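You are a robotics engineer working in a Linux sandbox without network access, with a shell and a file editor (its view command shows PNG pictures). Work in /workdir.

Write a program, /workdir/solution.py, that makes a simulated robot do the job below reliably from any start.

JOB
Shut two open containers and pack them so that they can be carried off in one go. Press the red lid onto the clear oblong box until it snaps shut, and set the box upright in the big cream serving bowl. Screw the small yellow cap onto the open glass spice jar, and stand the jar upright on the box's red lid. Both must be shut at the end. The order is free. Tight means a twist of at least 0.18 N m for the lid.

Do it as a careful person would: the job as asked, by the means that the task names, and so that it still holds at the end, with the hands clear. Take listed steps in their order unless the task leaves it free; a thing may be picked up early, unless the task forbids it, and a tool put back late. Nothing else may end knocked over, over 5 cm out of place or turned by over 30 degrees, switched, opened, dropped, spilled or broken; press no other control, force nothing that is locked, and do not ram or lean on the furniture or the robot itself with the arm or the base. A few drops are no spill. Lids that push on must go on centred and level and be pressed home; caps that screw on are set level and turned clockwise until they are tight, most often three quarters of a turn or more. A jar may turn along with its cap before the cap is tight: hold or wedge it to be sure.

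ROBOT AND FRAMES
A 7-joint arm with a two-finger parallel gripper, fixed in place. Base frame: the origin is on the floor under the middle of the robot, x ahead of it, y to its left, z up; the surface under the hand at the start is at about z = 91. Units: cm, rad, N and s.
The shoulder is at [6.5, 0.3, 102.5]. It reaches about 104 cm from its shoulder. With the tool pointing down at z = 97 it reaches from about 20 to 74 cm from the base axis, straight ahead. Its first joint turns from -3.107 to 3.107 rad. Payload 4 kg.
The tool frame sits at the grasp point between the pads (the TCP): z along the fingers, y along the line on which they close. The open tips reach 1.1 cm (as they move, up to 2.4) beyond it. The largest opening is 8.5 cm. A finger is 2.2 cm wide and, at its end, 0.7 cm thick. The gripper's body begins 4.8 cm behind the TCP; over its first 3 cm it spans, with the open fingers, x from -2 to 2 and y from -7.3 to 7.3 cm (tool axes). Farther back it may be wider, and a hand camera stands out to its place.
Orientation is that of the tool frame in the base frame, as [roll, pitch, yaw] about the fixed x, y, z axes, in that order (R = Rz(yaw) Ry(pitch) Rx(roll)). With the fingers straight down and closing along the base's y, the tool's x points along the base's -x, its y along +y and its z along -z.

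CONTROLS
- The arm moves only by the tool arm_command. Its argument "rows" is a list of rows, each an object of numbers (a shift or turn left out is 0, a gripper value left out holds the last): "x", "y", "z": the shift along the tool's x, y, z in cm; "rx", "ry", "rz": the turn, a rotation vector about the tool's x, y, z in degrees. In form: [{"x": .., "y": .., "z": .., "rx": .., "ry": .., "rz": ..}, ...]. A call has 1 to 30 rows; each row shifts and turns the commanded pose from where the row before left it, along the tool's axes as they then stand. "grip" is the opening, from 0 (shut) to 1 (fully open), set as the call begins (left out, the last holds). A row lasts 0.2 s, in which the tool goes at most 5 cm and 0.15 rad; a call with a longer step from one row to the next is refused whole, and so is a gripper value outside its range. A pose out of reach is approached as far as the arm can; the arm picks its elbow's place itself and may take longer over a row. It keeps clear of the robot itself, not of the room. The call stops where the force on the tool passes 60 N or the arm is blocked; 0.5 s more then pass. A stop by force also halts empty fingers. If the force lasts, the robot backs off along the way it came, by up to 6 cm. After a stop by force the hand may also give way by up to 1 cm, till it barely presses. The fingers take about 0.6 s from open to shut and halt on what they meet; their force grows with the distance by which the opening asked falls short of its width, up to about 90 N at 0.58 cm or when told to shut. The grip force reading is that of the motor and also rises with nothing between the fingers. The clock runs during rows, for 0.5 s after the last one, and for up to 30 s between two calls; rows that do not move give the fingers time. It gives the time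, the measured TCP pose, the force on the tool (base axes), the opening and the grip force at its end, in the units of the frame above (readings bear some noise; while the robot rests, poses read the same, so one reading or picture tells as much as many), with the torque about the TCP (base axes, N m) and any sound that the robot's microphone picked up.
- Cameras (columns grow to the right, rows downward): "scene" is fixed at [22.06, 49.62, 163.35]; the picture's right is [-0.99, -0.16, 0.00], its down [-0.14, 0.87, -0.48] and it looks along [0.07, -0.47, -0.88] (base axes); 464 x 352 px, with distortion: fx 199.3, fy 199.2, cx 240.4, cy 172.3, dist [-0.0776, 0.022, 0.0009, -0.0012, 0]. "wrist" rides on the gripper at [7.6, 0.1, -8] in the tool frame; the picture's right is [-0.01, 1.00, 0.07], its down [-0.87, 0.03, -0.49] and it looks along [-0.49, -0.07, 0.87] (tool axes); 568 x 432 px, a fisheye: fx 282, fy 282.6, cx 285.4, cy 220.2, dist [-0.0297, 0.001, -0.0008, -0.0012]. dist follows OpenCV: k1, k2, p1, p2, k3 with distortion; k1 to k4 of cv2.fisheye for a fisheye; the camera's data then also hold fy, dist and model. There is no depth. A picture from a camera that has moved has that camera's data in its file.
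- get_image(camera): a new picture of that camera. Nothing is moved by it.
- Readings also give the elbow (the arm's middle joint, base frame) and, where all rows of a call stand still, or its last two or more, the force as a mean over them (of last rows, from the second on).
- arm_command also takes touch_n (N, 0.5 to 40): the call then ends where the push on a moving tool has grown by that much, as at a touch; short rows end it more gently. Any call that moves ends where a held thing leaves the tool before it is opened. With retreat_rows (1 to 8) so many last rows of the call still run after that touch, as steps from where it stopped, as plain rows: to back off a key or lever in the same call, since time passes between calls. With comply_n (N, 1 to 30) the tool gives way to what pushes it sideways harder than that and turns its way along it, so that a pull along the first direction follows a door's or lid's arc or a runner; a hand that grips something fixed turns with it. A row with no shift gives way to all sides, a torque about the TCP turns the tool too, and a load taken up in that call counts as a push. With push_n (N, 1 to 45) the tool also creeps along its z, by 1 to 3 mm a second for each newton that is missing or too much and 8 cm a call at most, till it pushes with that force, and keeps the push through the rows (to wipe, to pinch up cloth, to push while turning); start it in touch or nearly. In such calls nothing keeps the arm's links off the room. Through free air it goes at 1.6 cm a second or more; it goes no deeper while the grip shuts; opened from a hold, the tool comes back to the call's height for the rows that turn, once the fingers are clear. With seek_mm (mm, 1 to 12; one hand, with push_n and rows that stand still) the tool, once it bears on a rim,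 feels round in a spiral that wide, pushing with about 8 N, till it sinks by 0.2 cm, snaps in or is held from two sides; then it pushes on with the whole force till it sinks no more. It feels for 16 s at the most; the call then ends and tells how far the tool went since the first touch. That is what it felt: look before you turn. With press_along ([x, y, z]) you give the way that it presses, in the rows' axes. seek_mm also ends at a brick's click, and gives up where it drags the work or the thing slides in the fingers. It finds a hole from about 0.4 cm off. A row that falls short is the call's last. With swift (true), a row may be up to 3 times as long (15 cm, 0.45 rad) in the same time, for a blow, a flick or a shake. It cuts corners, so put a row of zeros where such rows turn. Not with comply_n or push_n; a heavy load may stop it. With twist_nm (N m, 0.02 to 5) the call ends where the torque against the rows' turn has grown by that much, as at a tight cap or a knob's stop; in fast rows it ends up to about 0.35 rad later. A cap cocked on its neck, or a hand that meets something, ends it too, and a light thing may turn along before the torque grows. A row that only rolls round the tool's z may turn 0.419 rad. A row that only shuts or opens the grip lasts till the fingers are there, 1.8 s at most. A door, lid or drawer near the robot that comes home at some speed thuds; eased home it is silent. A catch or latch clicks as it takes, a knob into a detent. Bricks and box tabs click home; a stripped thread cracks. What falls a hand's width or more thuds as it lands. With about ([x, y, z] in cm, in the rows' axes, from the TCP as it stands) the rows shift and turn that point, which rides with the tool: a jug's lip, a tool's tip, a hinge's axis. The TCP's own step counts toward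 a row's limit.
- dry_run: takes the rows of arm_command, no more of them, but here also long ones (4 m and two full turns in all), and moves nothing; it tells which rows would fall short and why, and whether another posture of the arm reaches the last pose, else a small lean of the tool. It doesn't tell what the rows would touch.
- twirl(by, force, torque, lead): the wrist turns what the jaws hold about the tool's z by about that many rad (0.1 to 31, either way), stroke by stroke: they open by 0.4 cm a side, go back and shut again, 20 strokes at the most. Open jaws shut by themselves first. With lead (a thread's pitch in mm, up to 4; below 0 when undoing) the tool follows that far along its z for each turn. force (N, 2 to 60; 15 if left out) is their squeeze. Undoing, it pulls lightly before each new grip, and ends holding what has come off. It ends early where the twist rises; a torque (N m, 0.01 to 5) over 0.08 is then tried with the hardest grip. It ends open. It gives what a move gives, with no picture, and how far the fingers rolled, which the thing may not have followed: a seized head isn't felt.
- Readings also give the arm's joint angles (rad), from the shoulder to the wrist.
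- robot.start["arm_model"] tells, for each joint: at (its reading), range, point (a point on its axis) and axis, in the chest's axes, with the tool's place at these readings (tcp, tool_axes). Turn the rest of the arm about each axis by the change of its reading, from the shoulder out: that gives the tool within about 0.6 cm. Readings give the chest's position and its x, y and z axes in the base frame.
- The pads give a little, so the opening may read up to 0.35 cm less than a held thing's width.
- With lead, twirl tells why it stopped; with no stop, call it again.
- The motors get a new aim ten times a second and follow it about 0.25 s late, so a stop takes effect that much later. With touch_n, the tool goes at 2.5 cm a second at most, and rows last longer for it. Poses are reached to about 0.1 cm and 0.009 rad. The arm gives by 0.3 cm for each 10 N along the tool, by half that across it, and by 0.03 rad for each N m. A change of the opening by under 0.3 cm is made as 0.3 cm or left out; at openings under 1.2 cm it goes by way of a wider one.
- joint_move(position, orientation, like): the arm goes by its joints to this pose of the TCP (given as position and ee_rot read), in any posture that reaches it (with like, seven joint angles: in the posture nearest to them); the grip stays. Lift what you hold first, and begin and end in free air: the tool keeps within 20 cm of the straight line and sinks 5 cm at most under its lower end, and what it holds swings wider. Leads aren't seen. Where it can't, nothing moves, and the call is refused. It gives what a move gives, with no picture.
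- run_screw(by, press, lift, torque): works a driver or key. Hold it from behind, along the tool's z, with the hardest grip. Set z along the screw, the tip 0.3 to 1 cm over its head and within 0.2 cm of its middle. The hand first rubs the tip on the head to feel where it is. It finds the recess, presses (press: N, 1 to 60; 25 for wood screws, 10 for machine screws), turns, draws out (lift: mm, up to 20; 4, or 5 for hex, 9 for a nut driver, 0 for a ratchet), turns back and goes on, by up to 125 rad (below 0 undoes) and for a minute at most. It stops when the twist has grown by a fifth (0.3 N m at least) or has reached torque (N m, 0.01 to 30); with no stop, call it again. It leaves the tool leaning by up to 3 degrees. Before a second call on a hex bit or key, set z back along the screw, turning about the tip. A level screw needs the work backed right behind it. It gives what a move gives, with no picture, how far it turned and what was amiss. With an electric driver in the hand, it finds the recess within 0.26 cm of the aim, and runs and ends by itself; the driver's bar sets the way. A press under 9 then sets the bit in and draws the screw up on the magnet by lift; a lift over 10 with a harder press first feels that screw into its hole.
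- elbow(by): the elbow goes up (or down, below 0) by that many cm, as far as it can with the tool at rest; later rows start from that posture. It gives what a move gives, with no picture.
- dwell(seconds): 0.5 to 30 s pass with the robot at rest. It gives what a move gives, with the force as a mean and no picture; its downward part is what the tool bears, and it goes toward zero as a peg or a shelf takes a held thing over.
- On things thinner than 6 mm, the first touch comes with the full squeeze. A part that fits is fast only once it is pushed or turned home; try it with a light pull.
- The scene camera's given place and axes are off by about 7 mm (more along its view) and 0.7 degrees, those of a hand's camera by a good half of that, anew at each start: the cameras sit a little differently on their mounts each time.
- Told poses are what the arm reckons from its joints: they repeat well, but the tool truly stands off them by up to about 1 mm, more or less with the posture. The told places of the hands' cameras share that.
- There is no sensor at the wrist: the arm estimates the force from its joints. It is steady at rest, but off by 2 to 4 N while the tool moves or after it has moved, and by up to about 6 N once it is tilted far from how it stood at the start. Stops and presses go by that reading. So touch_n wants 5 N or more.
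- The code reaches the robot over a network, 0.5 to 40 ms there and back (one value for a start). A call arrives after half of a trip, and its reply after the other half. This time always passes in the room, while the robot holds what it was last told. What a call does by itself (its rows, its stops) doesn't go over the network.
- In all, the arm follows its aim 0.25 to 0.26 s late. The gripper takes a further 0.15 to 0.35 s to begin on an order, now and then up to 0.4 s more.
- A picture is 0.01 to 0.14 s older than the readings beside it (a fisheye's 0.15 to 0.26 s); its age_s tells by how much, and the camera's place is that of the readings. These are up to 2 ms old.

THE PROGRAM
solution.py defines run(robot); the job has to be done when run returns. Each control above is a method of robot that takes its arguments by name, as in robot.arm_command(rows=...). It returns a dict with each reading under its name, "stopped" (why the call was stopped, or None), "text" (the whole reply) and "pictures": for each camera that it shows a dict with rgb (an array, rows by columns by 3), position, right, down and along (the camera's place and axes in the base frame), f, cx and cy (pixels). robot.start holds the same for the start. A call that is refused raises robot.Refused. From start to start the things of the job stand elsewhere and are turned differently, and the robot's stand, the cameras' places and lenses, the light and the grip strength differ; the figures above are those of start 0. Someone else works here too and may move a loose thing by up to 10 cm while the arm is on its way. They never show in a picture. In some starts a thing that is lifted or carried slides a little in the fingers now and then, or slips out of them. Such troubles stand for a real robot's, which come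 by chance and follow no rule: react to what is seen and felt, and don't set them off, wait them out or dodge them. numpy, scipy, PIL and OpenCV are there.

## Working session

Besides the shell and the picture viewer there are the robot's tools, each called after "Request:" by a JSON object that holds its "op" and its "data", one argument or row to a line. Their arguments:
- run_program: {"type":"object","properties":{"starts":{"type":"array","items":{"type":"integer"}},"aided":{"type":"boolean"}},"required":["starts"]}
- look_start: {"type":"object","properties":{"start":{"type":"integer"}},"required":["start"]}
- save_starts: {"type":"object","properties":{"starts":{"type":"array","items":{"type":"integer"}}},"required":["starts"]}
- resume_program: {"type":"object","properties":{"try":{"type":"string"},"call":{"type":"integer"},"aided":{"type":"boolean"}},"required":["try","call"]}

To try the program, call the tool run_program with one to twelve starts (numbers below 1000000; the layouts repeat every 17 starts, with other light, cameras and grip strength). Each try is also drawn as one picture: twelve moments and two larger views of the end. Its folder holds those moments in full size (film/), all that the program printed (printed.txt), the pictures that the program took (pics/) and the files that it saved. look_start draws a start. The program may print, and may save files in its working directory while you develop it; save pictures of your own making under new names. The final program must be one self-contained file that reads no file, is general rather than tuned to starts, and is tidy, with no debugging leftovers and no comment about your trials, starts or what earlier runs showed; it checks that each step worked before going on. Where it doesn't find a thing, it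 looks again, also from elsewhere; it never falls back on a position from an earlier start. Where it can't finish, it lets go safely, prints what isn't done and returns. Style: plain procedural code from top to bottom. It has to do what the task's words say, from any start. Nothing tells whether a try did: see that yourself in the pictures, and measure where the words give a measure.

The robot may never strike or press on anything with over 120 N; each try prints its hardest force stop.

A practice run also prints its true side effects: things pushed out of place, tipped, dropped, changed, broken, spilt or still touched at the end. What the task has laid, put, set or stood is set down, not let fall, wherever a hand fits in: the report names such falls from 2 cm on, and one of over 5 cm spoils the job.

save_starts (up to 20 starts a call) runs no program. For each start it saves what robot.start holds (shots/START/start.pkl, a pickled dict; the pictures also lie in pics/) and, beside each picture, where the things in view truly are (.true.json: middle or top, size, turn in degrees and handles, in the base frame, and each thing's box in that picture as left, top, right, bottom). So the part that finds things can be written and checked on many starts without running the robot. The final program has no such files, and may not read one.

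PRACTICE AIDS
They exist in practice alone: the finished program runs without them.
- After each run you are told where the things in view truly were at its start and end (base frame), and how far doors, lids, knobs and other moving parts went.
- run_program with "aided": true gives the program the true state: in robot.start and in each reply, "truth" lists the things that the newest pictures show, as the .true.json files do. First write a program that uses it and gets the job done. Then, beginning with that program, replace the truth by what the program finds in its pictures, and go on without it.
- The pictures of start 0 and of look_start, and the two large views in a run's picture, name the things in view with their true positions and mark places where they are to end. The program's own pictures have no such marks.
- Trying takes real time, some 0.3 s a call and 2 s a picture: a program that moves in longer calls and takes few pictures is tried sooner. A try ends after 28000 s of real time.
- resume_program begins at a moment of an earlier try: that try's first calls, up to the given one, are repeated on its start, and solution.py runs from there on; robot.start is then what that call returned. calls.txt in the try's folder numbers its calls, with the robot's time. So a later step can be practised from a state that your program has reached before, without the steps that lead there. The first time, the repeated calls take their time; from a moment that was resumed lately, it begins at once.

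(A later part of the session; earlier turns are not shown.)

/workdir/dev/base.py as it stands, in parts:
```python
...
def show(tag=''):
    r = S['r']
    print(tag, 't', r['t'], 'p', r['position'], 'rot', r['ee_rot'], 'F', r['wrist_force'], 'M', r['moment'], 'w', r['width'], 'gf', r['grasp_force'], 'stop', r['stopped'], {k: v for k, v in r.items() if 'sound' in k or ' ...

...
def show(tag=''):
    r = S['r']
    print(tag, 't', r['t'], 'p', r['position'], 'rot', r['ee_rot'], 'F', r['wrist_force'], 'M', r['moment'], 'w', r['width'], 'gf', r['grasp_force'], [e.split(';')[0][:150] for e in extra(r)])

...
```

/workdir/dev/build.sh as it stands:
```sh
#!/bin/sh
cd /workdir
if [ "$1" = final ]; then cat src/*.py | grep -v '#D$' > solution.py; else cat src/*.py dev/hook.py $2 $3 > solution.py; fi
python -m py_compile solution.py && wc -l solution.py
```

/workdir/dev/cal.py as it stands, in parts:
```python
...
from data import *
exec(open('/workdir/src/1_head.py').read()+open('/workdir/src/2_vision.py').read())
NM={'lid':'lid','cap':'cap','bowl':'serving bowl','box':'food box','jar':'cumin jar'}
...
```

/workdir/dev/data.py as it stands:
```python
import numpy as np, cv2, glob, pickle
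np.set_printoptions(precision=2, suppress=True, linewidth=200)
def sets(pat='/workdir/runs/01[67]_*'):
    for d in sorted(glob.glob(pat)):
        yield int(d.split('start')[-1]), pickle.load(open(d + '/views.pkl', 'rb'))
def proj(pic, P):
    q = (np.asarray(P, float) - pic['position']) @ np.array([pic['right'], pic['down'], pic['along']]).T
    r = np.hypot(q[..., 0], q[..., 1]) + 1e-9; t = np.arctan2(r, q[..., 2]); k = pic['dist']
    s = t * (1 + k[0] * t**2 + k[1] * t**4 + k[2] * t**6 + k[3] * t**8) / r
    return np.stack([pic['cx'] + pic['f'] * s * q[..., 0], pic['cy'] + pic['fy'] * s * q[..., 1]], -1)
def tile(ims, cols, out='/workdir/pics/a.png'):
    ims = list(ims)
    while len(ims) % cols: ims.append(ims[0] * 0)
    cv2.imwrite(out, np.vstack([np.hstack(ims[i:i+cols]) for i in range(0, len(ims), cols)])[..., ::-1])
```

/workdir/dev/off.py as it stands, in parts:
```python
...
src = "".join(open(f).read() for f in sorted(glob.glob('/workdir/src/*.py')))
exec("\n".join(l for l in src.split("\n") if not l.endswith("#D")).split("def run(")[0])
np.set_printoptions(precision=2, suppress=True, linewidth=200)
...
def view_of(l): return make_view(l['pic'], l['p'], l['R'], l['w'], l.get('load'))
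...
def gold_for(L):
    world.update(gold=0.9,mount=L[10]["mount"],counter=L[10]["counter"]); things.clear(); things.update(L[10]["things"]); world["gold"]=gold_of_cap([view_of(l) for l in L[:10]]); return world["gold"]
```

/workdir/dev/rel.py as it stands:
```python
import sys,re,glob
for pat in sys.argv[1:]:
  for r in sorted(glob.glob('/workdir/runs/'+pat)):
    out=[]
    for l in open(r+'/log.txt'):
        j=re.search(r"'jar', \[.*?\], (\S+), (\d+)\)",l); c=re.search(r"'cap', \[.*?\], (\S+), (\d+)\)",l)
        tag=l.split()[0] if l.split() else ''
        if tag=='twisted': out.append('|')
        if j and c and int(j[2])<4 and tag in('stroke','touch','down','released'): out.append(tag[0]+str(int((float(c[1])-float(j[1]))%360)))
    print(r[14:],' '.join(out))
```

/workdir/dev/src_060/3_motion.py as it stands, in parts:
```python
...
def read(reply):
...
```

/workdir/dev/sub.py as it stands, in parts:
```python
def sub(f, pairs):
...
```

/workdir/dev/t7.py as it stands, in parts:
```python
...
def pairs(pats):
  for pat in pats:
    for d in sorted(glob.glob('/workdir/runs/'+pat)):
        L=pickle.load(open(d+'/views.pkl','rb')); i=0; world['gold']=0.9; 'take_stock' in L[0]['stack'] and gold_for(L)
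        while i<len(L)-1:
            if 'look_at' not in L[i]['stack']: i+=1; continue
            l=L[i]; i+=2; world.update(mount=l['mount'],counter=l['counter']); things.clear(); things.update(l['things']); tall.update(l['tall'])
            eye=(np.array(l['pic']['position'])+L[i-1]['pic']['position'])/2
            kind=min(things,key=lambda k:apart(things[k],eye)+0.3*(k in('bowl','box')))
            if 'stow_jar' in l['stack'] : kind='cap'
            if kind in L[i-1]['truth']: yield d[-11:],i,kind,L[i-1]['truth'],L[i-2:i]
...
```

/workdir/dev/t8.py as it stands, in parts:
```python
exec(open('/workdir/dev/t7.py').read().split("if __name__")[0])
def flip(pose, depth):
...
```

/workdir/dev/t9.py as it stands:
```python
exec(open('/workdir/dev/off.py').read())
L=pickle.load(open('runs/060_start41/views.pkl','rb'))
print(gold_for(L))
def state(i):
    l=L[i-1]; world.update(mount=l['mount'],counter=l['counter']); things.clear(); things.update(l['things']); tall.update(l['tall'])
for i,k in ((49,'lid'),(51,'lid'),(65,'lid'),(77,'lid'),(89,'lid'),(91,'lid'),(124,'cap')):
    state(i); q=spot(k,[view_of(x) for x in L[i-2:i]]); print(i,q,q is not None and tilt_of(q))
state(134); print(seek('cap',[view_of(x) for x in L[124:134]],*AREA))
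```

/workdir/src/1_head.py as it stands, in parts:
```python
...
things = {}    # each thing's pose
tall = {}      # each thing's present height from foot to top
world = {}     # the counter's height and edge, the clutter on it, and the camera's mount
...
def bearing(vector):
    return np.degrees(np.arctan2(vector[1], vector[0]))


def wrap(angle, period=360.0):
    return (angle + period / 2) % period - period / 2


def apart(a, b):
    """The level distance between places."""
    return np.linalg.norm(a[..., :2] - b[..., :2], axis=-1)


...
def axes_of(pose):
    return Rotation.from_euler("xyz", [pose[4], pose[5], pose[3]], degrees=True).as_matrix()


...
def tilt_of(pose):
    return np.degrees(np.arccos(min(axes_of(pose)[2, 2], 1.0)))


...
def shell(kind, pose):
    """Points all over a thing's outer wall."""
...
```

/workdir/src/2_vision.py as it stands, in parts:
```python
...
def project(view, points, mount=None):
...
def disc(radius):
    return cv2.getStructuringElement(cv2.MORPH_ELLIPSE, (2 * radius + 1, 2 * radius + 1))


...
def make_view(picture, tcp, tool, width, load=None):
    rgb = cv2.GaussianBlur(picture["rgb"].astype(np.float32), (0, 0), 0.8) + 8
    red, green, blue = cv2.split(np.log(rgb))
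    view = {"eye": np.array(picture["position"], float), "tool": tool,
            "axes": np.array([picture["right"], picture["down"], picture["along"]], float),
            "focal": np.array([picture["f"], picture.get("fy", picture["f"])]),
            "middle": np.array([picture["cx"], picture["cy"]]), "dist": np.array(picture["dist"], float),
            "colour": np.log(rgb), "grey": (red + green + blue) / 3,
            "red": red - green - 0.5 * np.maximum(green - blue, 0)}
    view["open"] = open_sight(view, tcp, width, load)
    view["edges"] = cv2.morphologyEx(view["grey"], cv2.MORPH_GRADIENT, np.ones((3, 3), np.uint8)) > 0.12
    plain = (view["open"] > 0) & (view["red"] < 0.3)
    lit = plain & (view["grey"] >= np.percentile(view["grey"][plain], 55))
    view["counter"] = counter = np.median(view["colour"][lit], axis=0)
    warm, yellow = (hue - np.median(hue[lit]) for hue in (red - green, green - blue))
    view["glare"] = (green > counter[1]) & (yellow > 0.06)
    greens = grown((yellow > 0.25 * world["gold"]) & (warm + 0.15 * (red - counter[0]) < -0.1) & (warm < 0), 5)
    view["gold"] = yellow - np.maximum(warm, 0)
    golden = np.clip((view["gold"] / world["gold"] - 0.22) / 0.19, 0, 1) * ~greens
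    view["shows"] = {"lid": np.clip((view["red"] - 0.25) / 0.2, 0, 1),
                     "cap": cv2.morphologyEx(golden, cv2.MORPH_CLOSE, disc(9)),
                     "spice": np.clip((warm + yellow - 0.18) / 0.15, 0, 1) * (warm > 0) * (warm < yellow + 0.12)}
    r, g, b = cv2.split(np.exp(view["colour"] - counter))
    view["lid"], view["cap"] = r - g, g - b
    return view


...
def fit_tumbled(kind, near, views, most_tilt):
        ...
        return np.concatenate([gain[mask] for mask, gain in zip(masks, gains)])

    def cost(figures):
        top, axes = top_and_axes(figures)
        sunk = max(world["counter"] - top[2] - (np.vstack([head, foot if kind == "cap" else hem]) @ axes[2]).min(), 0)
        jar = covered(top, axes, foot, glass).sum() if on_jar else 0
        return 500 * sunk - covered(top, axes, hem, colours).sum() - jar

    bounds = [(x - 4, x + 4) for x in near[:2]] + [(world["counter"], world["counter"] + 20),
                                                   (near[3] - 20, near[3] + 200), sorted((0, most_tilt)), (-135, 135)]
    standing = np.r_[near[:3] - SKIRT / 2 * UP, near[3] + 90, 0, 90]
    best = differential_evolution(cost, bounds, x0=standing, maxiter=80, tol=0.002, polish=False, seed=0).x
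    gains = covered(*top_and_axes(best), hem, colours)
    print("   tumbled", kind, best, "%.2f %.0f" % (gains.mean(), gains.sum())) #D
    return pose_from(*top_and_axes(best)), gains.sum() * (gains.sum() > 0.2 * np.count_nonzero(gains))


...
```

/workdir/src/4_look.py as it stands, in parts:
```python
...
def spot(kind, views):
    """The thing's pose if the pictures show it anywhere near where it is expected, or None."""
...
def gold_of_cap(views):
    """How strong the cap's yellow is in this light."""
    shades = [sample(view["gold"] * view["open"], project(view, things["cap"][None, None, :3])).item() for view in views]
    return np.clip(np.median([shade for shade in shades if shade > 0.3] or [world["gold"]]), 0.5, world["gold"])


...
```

```bash
cd /workdir && cp -r src dev/src_061; grep -n "twist\|wedg" runs/061_start44/log.txt | cut -c1-330; echo; grep -n -A22 "TROUBLE tighten stopped" runs/061_start51/log.txt | cut -c1-250; python dev/rel.py '061*' | cut -c1-200 | tail -12; grep -n "#93\|#91\|#95" -A2 runs/060_start41/log.txt | cut -c1-200
```

```text
66:   choose wedging [48.4, 8.5, 48.5, 4.1, 8.8, 15.0, 8.8, 1.6]
70:  wedged t 375.0 [65.24 -6.25 10.53] F [-5.1, 2.4, 40.7] Mz 0.03 w 3.87 q7 -71 [0.32 0.15] ('box', [64.9, -10.6, 93.9], 174.0, 4) ('jar', [64.9, -9.6, 96.2], -177.0, 40) ('cap', [65.1, -6.8, 99.6], 115.0, 40) 
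71:twist 0.5 no stop 
72:  twisted t 381.9 [65.15 -6.25 10.53] F [-5.8, 2.0, 40.5] Mz 0.49 w 3.87 q7 -96 [ 0.31 -0.18] ('box', [64.9, -10.7, 93.9], 173.0, 4) ('jar', [65.2, -9.7, 96.2], 161.0, 39) ('cap', [65.3, -6.8, 99.6], 78.0, 40) 
73:  wedged t 388.9 [65.32 -6.4  10.53] F [-3.9, 2.1, 41.0] Mz -0.02 w 3.87 q7 -72 [0.31 0.15] ('box', [64.6, -10.7, 93.9], 170.0, 3) ('jar', [64.9, -9.8, 96.1], -177.0, 39) ('cap', [65.1, -7.0, 99.6], 115.0, 40) 
74:CHECK twist 0.38 no stop 
75:  twisted t 397.4 [65.24 -6.36 10.48] F [-4.6, 2.7, 37.5] Mz 0.09 w 3.87 q7 -96 [ 0.31 -0.19] ('box', [64.8, -10.6, 93.8], 161.0, 3) ('jar', [65.3, -9.8, 96.1], 160.0, 40) ('cap', [65.4, -6.9, 99.5], 77.0, 40) 
94:   choose wedging [3.0, 0.5, 3.1, 1.0, 0.7, 0.8, 0.7, 1.4]
98:  wedged t 521.1 [ 55.24 -19.53  10.61] F [-5.4, -0.1, 41.0] Mz 0.18 w 3.87 q7 -36 [-0.13 -0.17] ('box', [55.1, -15.4, 93.8], 5.0, 4) ('jar', [55.1, -16.4, 96.1], -172.0, 39) ('cap', [55.4, -19.2, 99.6], 118.0, 39) 
99:twist 0.5 stopped in row 26: the torque grew 
100:  twisted t 528.0 [ 55.91 -19.48  10.57] F [-0.4, 0.2, 1.9] Mz 0.06 w 3.87 q7 -60 [-0.14  0.06] ('box', [55.4, -15.4, 93.8], 1.0, 3) ('jar', [55.6, -16.4, 96.1], 169.0, 39) ('cap', [55.8, -19.2, 99.6], 88.0, 39) stopped in row 26: the torque grew by the amo

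76:TROUBLE tighten stopped in row 14: the held thing left the tool; the commanded pose is now the measured one
77-  trouble t 404.8 [58.69  5.57 19.44] F [-1.5, 1.3, 0.1] Mz 0.11 w 3.7 q7 -49 [-0.33  0.  ] ('box', [63.0, -0.1, 94.0], 9.0, 0) ('jar', [55.3, 11.2, 93.2], -172.0, 91) stopped in row 14: the held thing left the to
78-   SLID cap [-0.18  0.19  0.03] tilt 90 t 406.3 w 3.7
79-   spot cap 0.83
80-   tumbled cap [ 58.47  19.38 111.06 183.09   0.99 120.67] -0.01 -14
81-   tumbled cap [ 55.19  14.    95.77 -13.19  71.87 -93.58] 0.34 714
82-   tumbled cap [ 55.18  13.92  95.99 168.74 -70.38 120.55] 0.33 716
83-CHECK tilted cap [55.96 13.77 96.28] 70 {'name': 'lid', 'centre': [54.5, 15.6, 93.1], 'size': [3.9, 3.9, 1.8], 'yaw': -173.0, 'tilt': 90, 'foot_top_z': [90.7, 95.6]}
84-   spot cap 0.71
85-   tumbled cap [ 54.28  13.34 100.58  62.3    0.29  10.45] 0.03 101
86-   tumbled cap [ 54.54  15.42  94.59  92.56  83.01 -56.03] 0.47 724
87-   tumbled cap [ 54.56  15.28  94.13  98.05 -82.56  75.67] 0.47 706
88-CHECK tilted cap [54.51 16.25 94.69] 83 {'name': 'lid', 'centre': [54.5, 15.6, 93.1], 'size': [3.9, 3.9, 1.8], 'yaw': -173.0, 'tilt': 90, 'foot_top_z': [90.7, 95.6]}
89-   choose cap [386.7, 47.6, 0.9, 0.9, 1.8, 28.3, 111.0, 10.8, 2.8, 5.2]
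90-   choose cap [1143.8, 281.8, 9.7, 0.7, 0.9, 1.0, 440.1, 144.9, 2.6, 2.4]
91-   choose cap [1143.8, 281.8, 14.9, 8.9, 3.4, 1.0, 440.1, 144.9, 10.1, 3.1]
92-   gripped cap 4.46 4.39 10.7
93-   SLID cap [ 1.3   0.23 -1.94] tilt 0 t 489.3 w 4.22
94-TROUBLE tighten nothing bears the cap
95-  trouble t 489.3 [53.89 14.98  4.22] F [-3.5, 2.2, 2.9] Mz 0.13 w 4.22 q7 -124 [ 0.71 -0.  ] ('jar', [55.1, 14.8, 96.0], 12.0, 0) ('cap', [55.1, 14.8, 100.4], 59.0, 0) 
96-   spot cap 1.0
97-   tumbled cap [ 55.24  14.73 100.6  140.05   0.64  43.33] 0.52 1881
98-   tumbled cap [ 55.22  14.69 100.48  88.75  25.82  83.61] 0.54 1978
061_start41 r79 t79 s221 s169 r169 t169 t169 | d169 r169 t170 d169 r169
061_start44 r194 t194 s336 s284 r284 t284 t284 | | d285 r285 t285 | d284 r285 t285 r285 d284 r284
061_start50 r211 t211 s351 s301 r301 t301 t301 | | d301 r301 t301 d301 r301
061_start51 r317 t317 s100 s47 r47 t47 t47 t47 | d47 r47 t47 d47 r47
061_start52 r180 t180 s321 s270 r270 t270 t270 | d270 r270 t270 d271 r270
061_start53 r323 t323 s105 s53 r53 t53 t53 | d52 r53 t53 d53 r53
061_start54 r319 t319 s100 s49 r49 t49 t49 | d49 r50 t50 d50 r50
061_start55 r63 t63 s204 s152 r152 t152 t152 | d153 r153 t153 d152 r152
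139: #91 refine share 0.81 lid [51.22  1.61 92.64] err [-0.    0.78 -5.26 -0.53] [196.36   0.99  -0.05  -0.49] tilt 41
140-CHECK tilted lid [51.22  1.61 92.64] 164 {'name': 'lid', 'centre': [52.0, 1.5, 94.0], 'size': [17.0, 9.8, 1.7], 'yaw': -98.0, 'tilt': 41, 'foot_top_z': [90.2, 97.9]}
141-   choose lid [3.6, 6.8, 4.0, 1.5, 23.3, 7.3]
```

View /workdir/runs/061_start51/film.png

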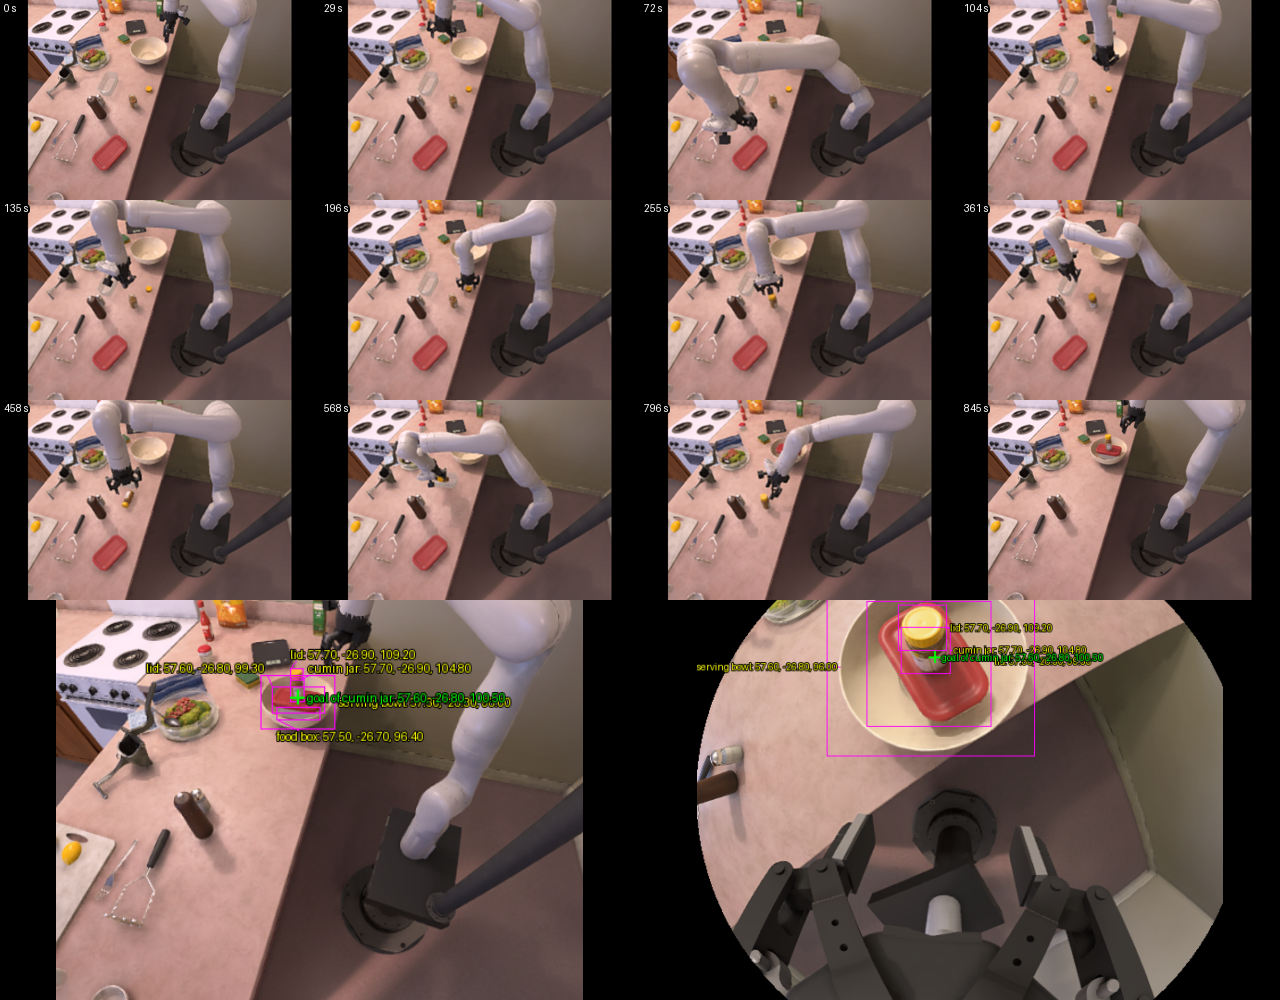

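```bash
cd /workdir && cat > dev/t15.py <<'EOF'
exec(open('/workdir/dev/off.py').read())
rows=[]
for run,idx in [(a.split(':')[0],eval(a.split(':')[1]+',')) for a in sys.argv[1:]]:
    L=pickle.load(open('runs/%s/views.pkl'%run,'rb'))
    print(gold_for(L))
    for i in idx:
        l=L[i-1]; world.update(mount=l['mount'],counter=l['counter']); v=view_of(l)
        u,w=np.clip(project(v,np.array(l['truth']['cap']['centre'])).astype(int),70,(498,362))
        a=l['pic']['rgb']; m=(np.dstack([v['shows']['cap']]*2+[.5*(1-v['open'])+.5*v['glare']])*255).astype(np.uint8)
        c=lambda im: cv2.resize(im[w-70:w+70,u-70:u+70],(280,280),interpolation=cv2.INTER_NEAREST)
        rows.append(np.vstack([c(a),c(m)]))
        for k in ('cap','jar'):
            p=np.array(l['truth'][k]['centre']); 
            if k=='jar': p=0.5*p+0.5*np.array(l['truth']['cap']['centre'])
            u,w=project(v,p).astype(int); ch=(v['colour']-v['counter'])[w-2:w+3,u-2:u+3].mean((0,1))
            print(i,k,l['truth'][k]['centre'],np.exp(v['counter']),np.r_[ch[0]-ch[1],ch[1]-ch[2],ch[1]],l['stack'][-3])
cv2.imwrite('dev/show.png',np.hstack(rows)[...,::-1])
EOF
python - <<'EOF'
import pickle
L=pickle.load(open('/workdir/runs/061_start51/views.pkl','rb'))
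print([(i+1,l['t']) for i,l in enumerate(L) if 400<l['t']<490])
EOF
python dev/t15.py 061_start51:40,41,42,43
```

```text
[(39, 418.0), (40, 423.9), (41, 436.7), (42, 442.1)]
0.9
40 cap [54.5, 15.6, 93.1] [229.21 193.02 178.56] [0.05 1.26 0.06] find_cap
40 jar [55.1, 11.1, 93.1] [229.21 193.02 178.56] [-0.05  0.03 -0.48] find_cap
41 cap [54.5, 15.6, 93.1] [198.71 167.88 157.89] [0.08 1.45 0.03] find_cap
41 jar [55.1, 11.1, 93.1] [198.71 167.88 157.89] [ 0.13  0.22 -0.82] find_cap
42 cap [54.5, 15.6, 93.1] [190.81 155.38 145.9 ] [0.02 1.31 0.17] find_cap
42 jar [55.1, 11.1, 93.1] [190.81 155.38 145.9 ] [-0.05  0.07 -0.5 ] find_cap
43 cap [55.1, 14.8, 100.4] [188.37 153.28 143.63] [0.04 1.47 0.14] find_cap
43 jar [55.1, 14.8, 96.0] [188.37 153.28 143.63] [0.04 1.48 0.15] find_cap
```

View /workdir/dev/show.png

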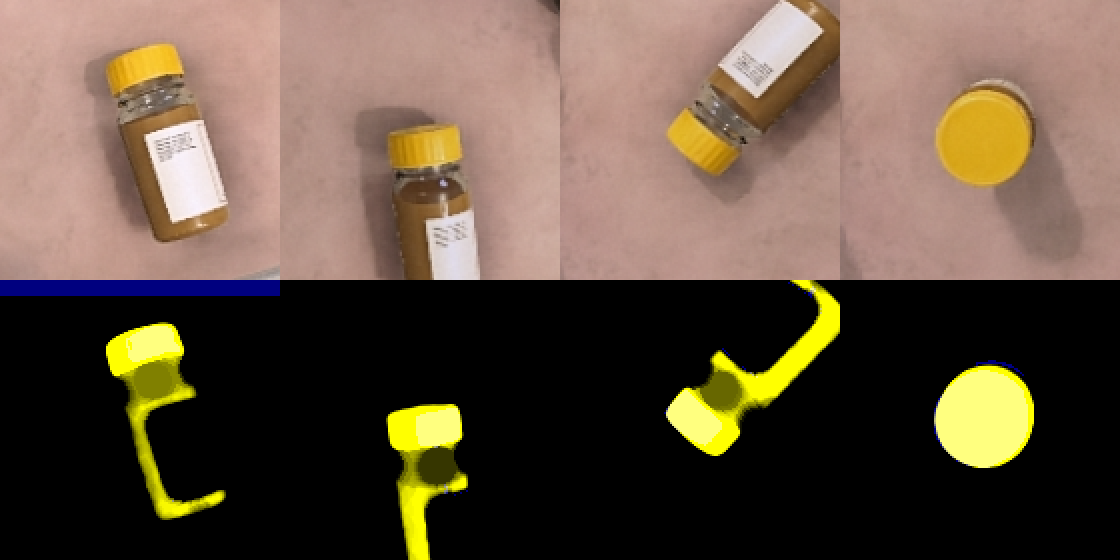

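```bash
cd /workdir && cat > dev/e.py <<'EOF'
import sys; sys.path.insert(0,'dev')
from sub import sub
sub('src/2_vision.py',[("""view["gold"] = yellow - np.maximum(warm, 0)""","""view["gold"] = (yellow - np.maximum(warm, 0)) * np.minimum(1.1 * np.exp(green - counter[1]), 1)""")])
sub('src/4_look.py',[("""or [world["gold"]]), 0.5, world["gold"])""","""or [world["gold"]]), 0.45, 1.3)""")])
sub('dev/t7.py',[("if 'look_at' not in L[i]['stack']: i+=1; continue","if 'look_at' not in L[i]['stack'] or 'locate' not in L[i]['stack'] or L[i]['held']: i+=1; continue")])
EOF
python dev/e.py; python dev/t15.py 061_start51:40,42 060_start41:123 058_start34:80,94 | grep -v jar
cat > dev/t4.py <<'EOF'
exec(open('/workdir/dev/t7.py').read().split("if __name__")[0])
E={k:[] for k in os.environ.get('K','cap lid').split()}
for d,i,kind,T,P in pairs(sys.argv[1:]):
    if kind not in E: continue
    t=T[kind]
    if t['tilt']<float(os.environ.get('LO',0)) or t['tilt']>float(os.environ.get('HI',999)): continue
    t0=time.time(); q=spot(kind,[view_of(p) for p in P])
    if q is None: print(d,i,kind,'NONE',t['centre'],things[kind][:3]); continue
    e=np.r_[apart(q[:3]-.85*axes_of(q)[:,2],np.array(t['centre'])),(q[:3]-.85*axes_of(q)[:,2])[2]-t['centre'][2],tilt_of(q)-t['tilt'],time.time()-t0]; E[kind].append(e)
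    if e[0]>.6 or abs(e[1])>.9 or abs(e[2])>4 or t['tilt']>10: print(d,i,kind,e,t['tilt'], 'jar' in T and round(wrap(bearing(axes_of(q)[:,2])-bearing(np.array(t['centre'])-T['jar']['centre']))),'off %.0f'%apart(things[kind],np.array(t['centre'])),flush=True)
for k in E:
    if E[k]: print(k,len(E[k]),np.min(E[k],0),np.mean(E[k],0),np.max(E[k],0))
EOF
(K=cap HI=10 timeout 550 python dev/t4.py '061*' '060_start4[1578]' > dev/t4a.txt 2>&1 &) ; K=cap LO=10 timeout 550 python dev/t4.py 061_start51 060_start41 058_start34 '055*' > dev/t4b.txt 2>&1; wait; sleep 100; cat dev/t4a.txt dev/t4b.txt
```

```text
1.2526124715805054
40 cap [54.5, 15.6, 93.1] [229.21 193.02 178.56] [0.05 1.26 0.06] find_cap
42 cap [54.5, 15.6, 93.1] [190.81 155.38 145.9 ] [0.02 1.31 0.17] find_cap
0.45
1.0772465467453003
94 cap [61.0, 4.4, 93.1] [227.12 210.13 179.  ] [ 0.16  1.13 -0.11] find_cap
061_start51 40 cap [ 0.09 -0.1   1.99 12.05] 90 173 off 10
061_start51 42 cap [ 0.26  0.25  0.8  11.62] 90 -1 off 2
060_start41 124 cap [ 0.2  -0.15  1.81 12.19] 90 0 off 12
060_start41 136 cap [ 22.37   9.88 -31.26  15.12] 90 -2 off 16
060_start41 148 cap [ 26.02   3.8  -26.01  15.17] 90 -4 off 21
058_start34 78 cap [ 0.18  0.1  -1.9  12.48] 90 -4 off 12
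058_start34 80 cap [ 0.17  0.38 -0.18 10.49] 90 -2 off 1
058_start34 82 cap [0.17 0.04 0.94 9.51] 90 -2 off 1
058_start34 84 cap [ 0.09  0.3   1.94 11.39] 90 -1 off 4
058_start34 86 cap [ 0.08  0.26 -2.44 11.52] 90 -2 off 1
058_start34 88 cap [ 0.05  0.31 -2.7  13.39] 90 -2 off 1
058_start34 90 cap [ 0.09  0.52  1.87 13.6 ] 90 -4 off 7
058_start34 92 cap [ 0.08  0.23 -3.11 11.36] 90 -1 off 1
058_start34 94 cap [ 0.1   0.34 -3.74 13.29] 90 -2 off 1
cap 14 [  0.05  -0.15 -31.26   9.51] [ 3.57  1.15 -4.43 12.37] [26.02  9.88  1.99 15.17]
```

View /workdir/dev/show.png

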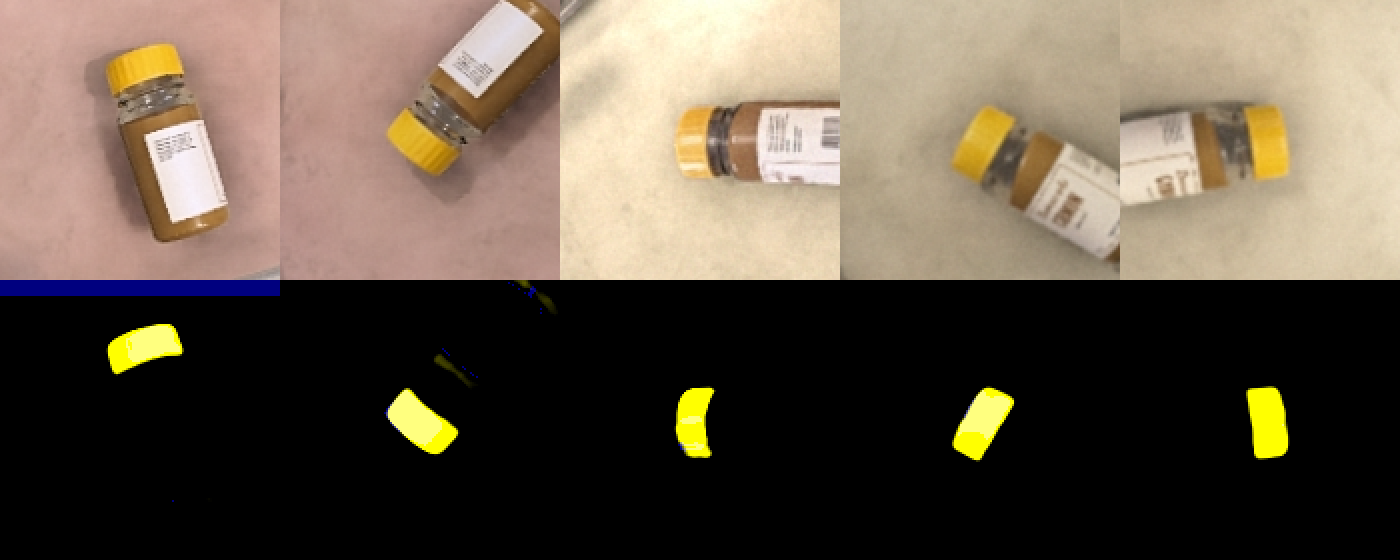

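```bash
cd /workdir && cat dev/t4a.txt; cat > dev/t16.py <<'EOF'
exec(open('/workdir/dev/off.py').read().replace('if not l.endswith("#D")','if not l.endswith("#D") or "tumbled" in l or "spot" in l'))
ims=[]
for run,idx in [(a.split(':')[0],eval(a.split(':')[1]+',')) for a in sys.argv[2:]]:
    L=pickle.load(open('runs/%s/views.pkl'%run,'rb')); gold_for(L)
    for i in idx:
        l=L[i-1]; world.update(mount=l['mount'],counter=l['counter']); things.clear(); things.update(l['things']); tall.update(l['tall'])
        V=[view_of(x) for x in L[i-2:i]]; q=spot(sys.argv[1],V); print(run,i,q)
        for v,x in zip(V,L[i-2:i]):
            a=x['pic']['rgb'].copy()
            if q is not None:
                for p in project(v,shell(sys.argv[1],q)): cv2.circle(a,tuple(p.astype(int).tolist()),1,(0,0,255),-1)
            m=(np.dstack([v['shows'][sys.argv[1]]]*2+[.5*(1-v['open'])+.5*v['glare']])*255).astype(np.uint8)
            ims.append(cv2.resize(np.vstack([a,m]),None,fx=.7,fy=.7,interpolation=cv2.INTER_AREA))
cv2.imwrite('dev/show.png',np.hstack(ims[:4])[...,::-1])
EOF
python dev/t16.py cap 060_start41:136,148,124 061_start51:40
```

```text
   spot cap 0.61
   tumbled cap [ 93.72 -22.93  99.77 -13.28   0.71   3.82] 0.03 40
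   tumbled cap [ 92.23 -22.34 102.18   3.57  58.74 -32.4 ] 0.28 232
   tumbled cap [ 91.88 -22.29 102.46 177.21 -57.95 -59.03] 0.27 229
060_start41 136 [ 92.95 -22.3  102.62 -47.16 -41.44  46.2    0.     0.  ]
   spot cap 0.6
   tumbled cap [ 95.41 -22.55  99.77   8.07   0.75 -63.97] -0.08 -152
   tumbled cap [ 96.66 -22.62  96.11   0.74  63.99  -0.97] 0.29 258
   tumbled cap [  96.69  -22.69   96.04  179.37  -64.65 -112.49] 0.29 257
060_start41 148 [ 97.41 -22.61  96.48  -1.47  -1.99  63.98   0.     0.  ]
   spot cap 0.56
   tumbled cap [  79.88  -11.56  110.22  108.77    0.99 -133.01] -0.02 -69
   tumbled cap [ 75.23  -7.52  92.15   4.6   91.81 -16.03] 0.48 509
   tumbled cap [ 75.25  -7.52  92.17 184.34 -90.98 -60.22] 0.48 509
060_start41 124 [ 76.07  -7.45  92.12 -91.67 -96.52  73.87   0.     0.  ]
   spot cap 0.63
   tumbled cap [ 58.47  20.18 111.05 191.12   0.97   7.44] -0.00 -1
   tumbled cap [ 58.46  19.98 110.44 175.35  61.69  18.96] 0.00 0
   tumbled cap [  54.57   15.65   93.     91.06  -91.99 -113.25] 0.28 390
061_start51 40 [54.59 14.81 92.97  1.91 92.17 23.24  0.    0.  ]
```

View /workdir/dev/show.png

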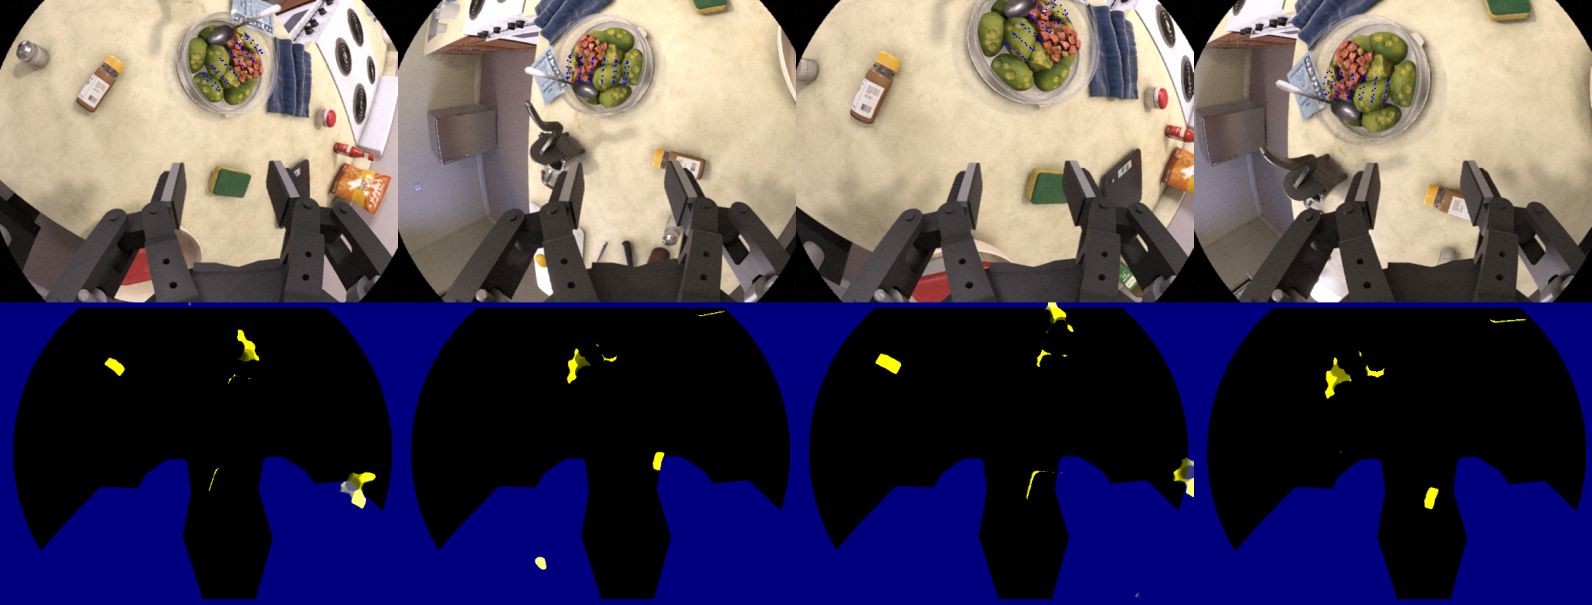

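```bash
cd /workdir && pkill -f dev/t4.py; cat > dev/e.py <<'EOF'
import sys; sys.path.insert(0,'dev')
from sub import sub
sub('src/2_vision.py',[('''"cap": cv2.morphologyEx(golden, cv2.MORPH_CLOSE, disc(9)),''','''"cap": cv2.morphologyEx(cv2.morphologyEx(golden, cv2.MORPH_OPEN, disc(2)), cv2.MORPH_CLOSE, disc(9)),'''),
(("    bounds = [(x - 4","    standing = np.r_[near"),'''    bounds = [(near[0] - 4, near[0] + 4), (near[1] - 4, near[1] + 4), (max(near[2] - 7, world["counter"]), near[2] + 3),
              (near[3] - 20, near[3] + 200), sorted((0, most_tilt)), (-135, 135)]
''')])
EOF
python dev/e.py; python dev/t16.py cap 060_start41:136,148,124 061_start51:40; python dev/t9.py | tail -1
```

```text
   spot cap 0.58
   tumbled cap [ 74.55  -8.27  95.02 117.12   0.08  24.51] 0.06 91
   tumbled cap [75.25 -7.62 92.6   6.19 90.77 -5.15] 0.47 334
   tumbled cap [ 75.32  -7.54  92.29 186.13 -89.11   5.62] 0.48 333
060_start41 136 [ 76.08  -7.53  92.59 -92.28 -98.5   84.79   0.     0.  ]
   spot cap 0.54
   tumbled cap [ 95.99 -22.53  99.23  36.93   0.06 -68.97] -0.10 -184
   tumbled cap [ 96.82 -22.51  95.77   1.99  68.48 -34.81] 0.23 188
   tumbled cap [ 97.02 -22.48  95.56 181.39 -69.12 -85.96] 0.23 189
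060_start41 148 [ 97.8  -22.46  95.86  92.83  69.07  -3.78   0.     0.  ]
   spot cap 0.53
   tumbled cap [  74.58   -7.62   95.02   14.6     0.2  -113.29] -0.11 -303
   tumbled cap [ 75.27  -7.53  92.11   3.4   91.29 -81.59] 0.42 439
   tumbled cap [ 75.22  -7.56  92.16 183.67 -91.99  83.74] 0.42 439
060_start41 124 [ 76.11  -7.48  92.09 -86.79 -91.31   8.41   0.     0.  ]
   spot cap 0.62
   tumbled cap [ 54.96  14.85  95.85 146.42   0.07 115.89] -0.01 -22
   tumbled cap [ 54.66  15.34  93.43  93.35  87.17 -23.93] 0.51 505
   tumbled cap [ 54.56  15.66  92.96  90.75 -91.99 111.84] 0.27 378
061_start51 40 [ 54.61  16.18  93.47   9.69 -83.06  65.92   0.     0.  ]
(array([75.2 , -7.4 , 94.23,  0.  ,  0.  ,  0.  ,  0.  ,  0.  ]), 0.4383677840232849)
```

```bash
cd /workdir && (K=cap python dev/t4.py '061*' '060_start4[1578]' > dev/t4a.txt 2>&1 & K=lid python dev/t4.py '061_start5[14]' 060_start41 056_start28 > dev/t4b.txt 2>&1;  K=cap python dev/t4.py 058_start34 '058_start3[37]' >> dev/t4b.txt 2>&1; wait; cat dev/t4a.txt dev/t4b.txt)
```

```text
061_start51 40 cap [ 0.31  0.33 -2.83  9.66] 90 -4 off 10
061_start51 42 cap [ 0.28  0.15  0.5  10.71] 90 -4 off 2
060_start41 124 cap [ 0.15 -0.19  1.29  9.52] 90 -2 off 12
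060_start41 136 cap [0.16 0.3  0.77 8.3 ] 90 1 off 16
060_start41 148 cap [ 26.23   3.26 -20.88  14.39] 90 -4 off 21
cap 78 [  0.01  -0.19 -20.88   2.6 ] [ 0.42  0.14 -0.46  4.88] [26.23  3.26  1.29 14.39]
061_start54 54 lid [ 0.05  0.09 -1.47  4.3 ] 180 -152 off 12
061_start54 56 lid [ 0.08 -0.18 -0.46  4.03] 180 -163 off 0
061_start54 58 lid [ 0.11 -0.04 -1.87  3.7 ] 180 27 off 5
061_start54 60 lid [ 0.08 -0.22 -0.63  3.5 ] 180 178 off 0
060_start41 49 lid [0.06 0.1  1.45 4.29] 41 -145 off 7
060_start41 51 lid [ 0.04 -0.09  1.28  4.55] 41 -145 off 1
060_start41 63 lid [ 0.04 -0.12  0.9   3.98] 41 -145 off 1
060_start41 65 lid [0.04 0.15 1.11 4.14] 41 -145 off 1
060_start41 77 lid [ 0.03 -0.    1.11  3.95] 41 -145 off 1
060_start41 89 lid [ 0.05 -0.02  0.42  4.64] 41 -145 off 5
060_start41 91 lid [0.03 0.08 0.72 3.99] 41 -145 off 1
060_start41 93 lid NONE [52.6, 1.7, 92.0] [53.   30.   90.23]
056_start28 52 lid [ 0.2  -0.09  1.63  5.24] 170 31 off 11
056_start28 54 lid [ 0.19 -0.34  1.11  4.15] 170 2 off 0
056_start28 58 lid [ 0.21 -0.3   1.34  4.31] 170 -3 off 0
056_start28 62 lid [ 0.18 -0.28  0.5   4.49] 170 -8 off 1
056_start28 67 lid [ 0.17 -0.33  0.54  4.25] 170 19 off 0
056_start28 72 lid [ 0.1  -0.4  -0.99  4.17] 170 -26 off 0
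lid 35 [ 0.01 -0.4  -1.87  3.5 ] [0.08 0.02 0.36 4.19] [0.21 0.55 1.63 5.24]
058_start34 78 cap [ 0.28  0.29 -0.53  6.66] 90 -4 off 12
058_start34 80 cap [ 0.14  0.31 -0.67  5.79] 90 -2 off 1
058_start34 82 cap [0.19 0.19 0.83 5.77] 90 -3 off 1
058_start34 84 cap [0.07 0.34 1.98 6.83] 90 -1 off 4
058_start34 86 cap [ 0.06  0.28 -2.41  7.87] 90 -2 off 1
058_start34 88 cap [ 0.05  0.32 -2.8   7.54] 90 -2 off 1
058_start34 90 cap [0.13 0.38 1.82 8.99] 90 -5 off 7
058_start34 92 cap [ 0.07  0.27 -3.13  6.16] 90 -1 off 1
058_start34 94 cap [ 0.11 -0.05  0.43  7.31] 90 -1 off 1
058_start34 98 cap NONE [61.1, 4.0, 100.4] [ 61.1    3.93 101.34]
058_start34 100 cap NONE [61.1, 4.0, 100.4] [ 61.1    3.93 101.34]
cap 30 [ 0.01 -0.24 -3.13  2.92] [ 0.09  0.13 -0.25  5.21] [0.28 0.53 1.98 8.99]
```

```bash
cd /workdir && python - <<'EOF'
import glob,re
m={'cap':[], 'lid':[]}
for f in glob.glob('runs/061*/log.txt'):
    L=[l for l in open(f) if 'tumbled' in l]
    for i in range(0,len(L),3):
        g=[tuple(map(float,l.split(']')[1].split()))[::-1] for l in L[i:i+3]]
        m[L[i].split()[1]].append(max(g)[1])
for k in m: print(k,sorted(m[k])[:8])
EOF
cat > dev/e.py <<'EOF'
import sys; sys.path.insert(0,'dev')
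from sub import sub
sub('src/2_vision.py',[("gains.sum() > 0.2 * np","gains.sum() > 0.25 * np")])
EOF
python dev/e.py; dev/build.sh dev
```

```text
cap [0.33, 0.47, 0.49, 0.49, 0.49, 0.5, 0.51, 0.51]
lid [0.47, 0.48, 0.49, 0.49, 0.5, 0.51, 0.52, 0.52]
1622 solution.py
```

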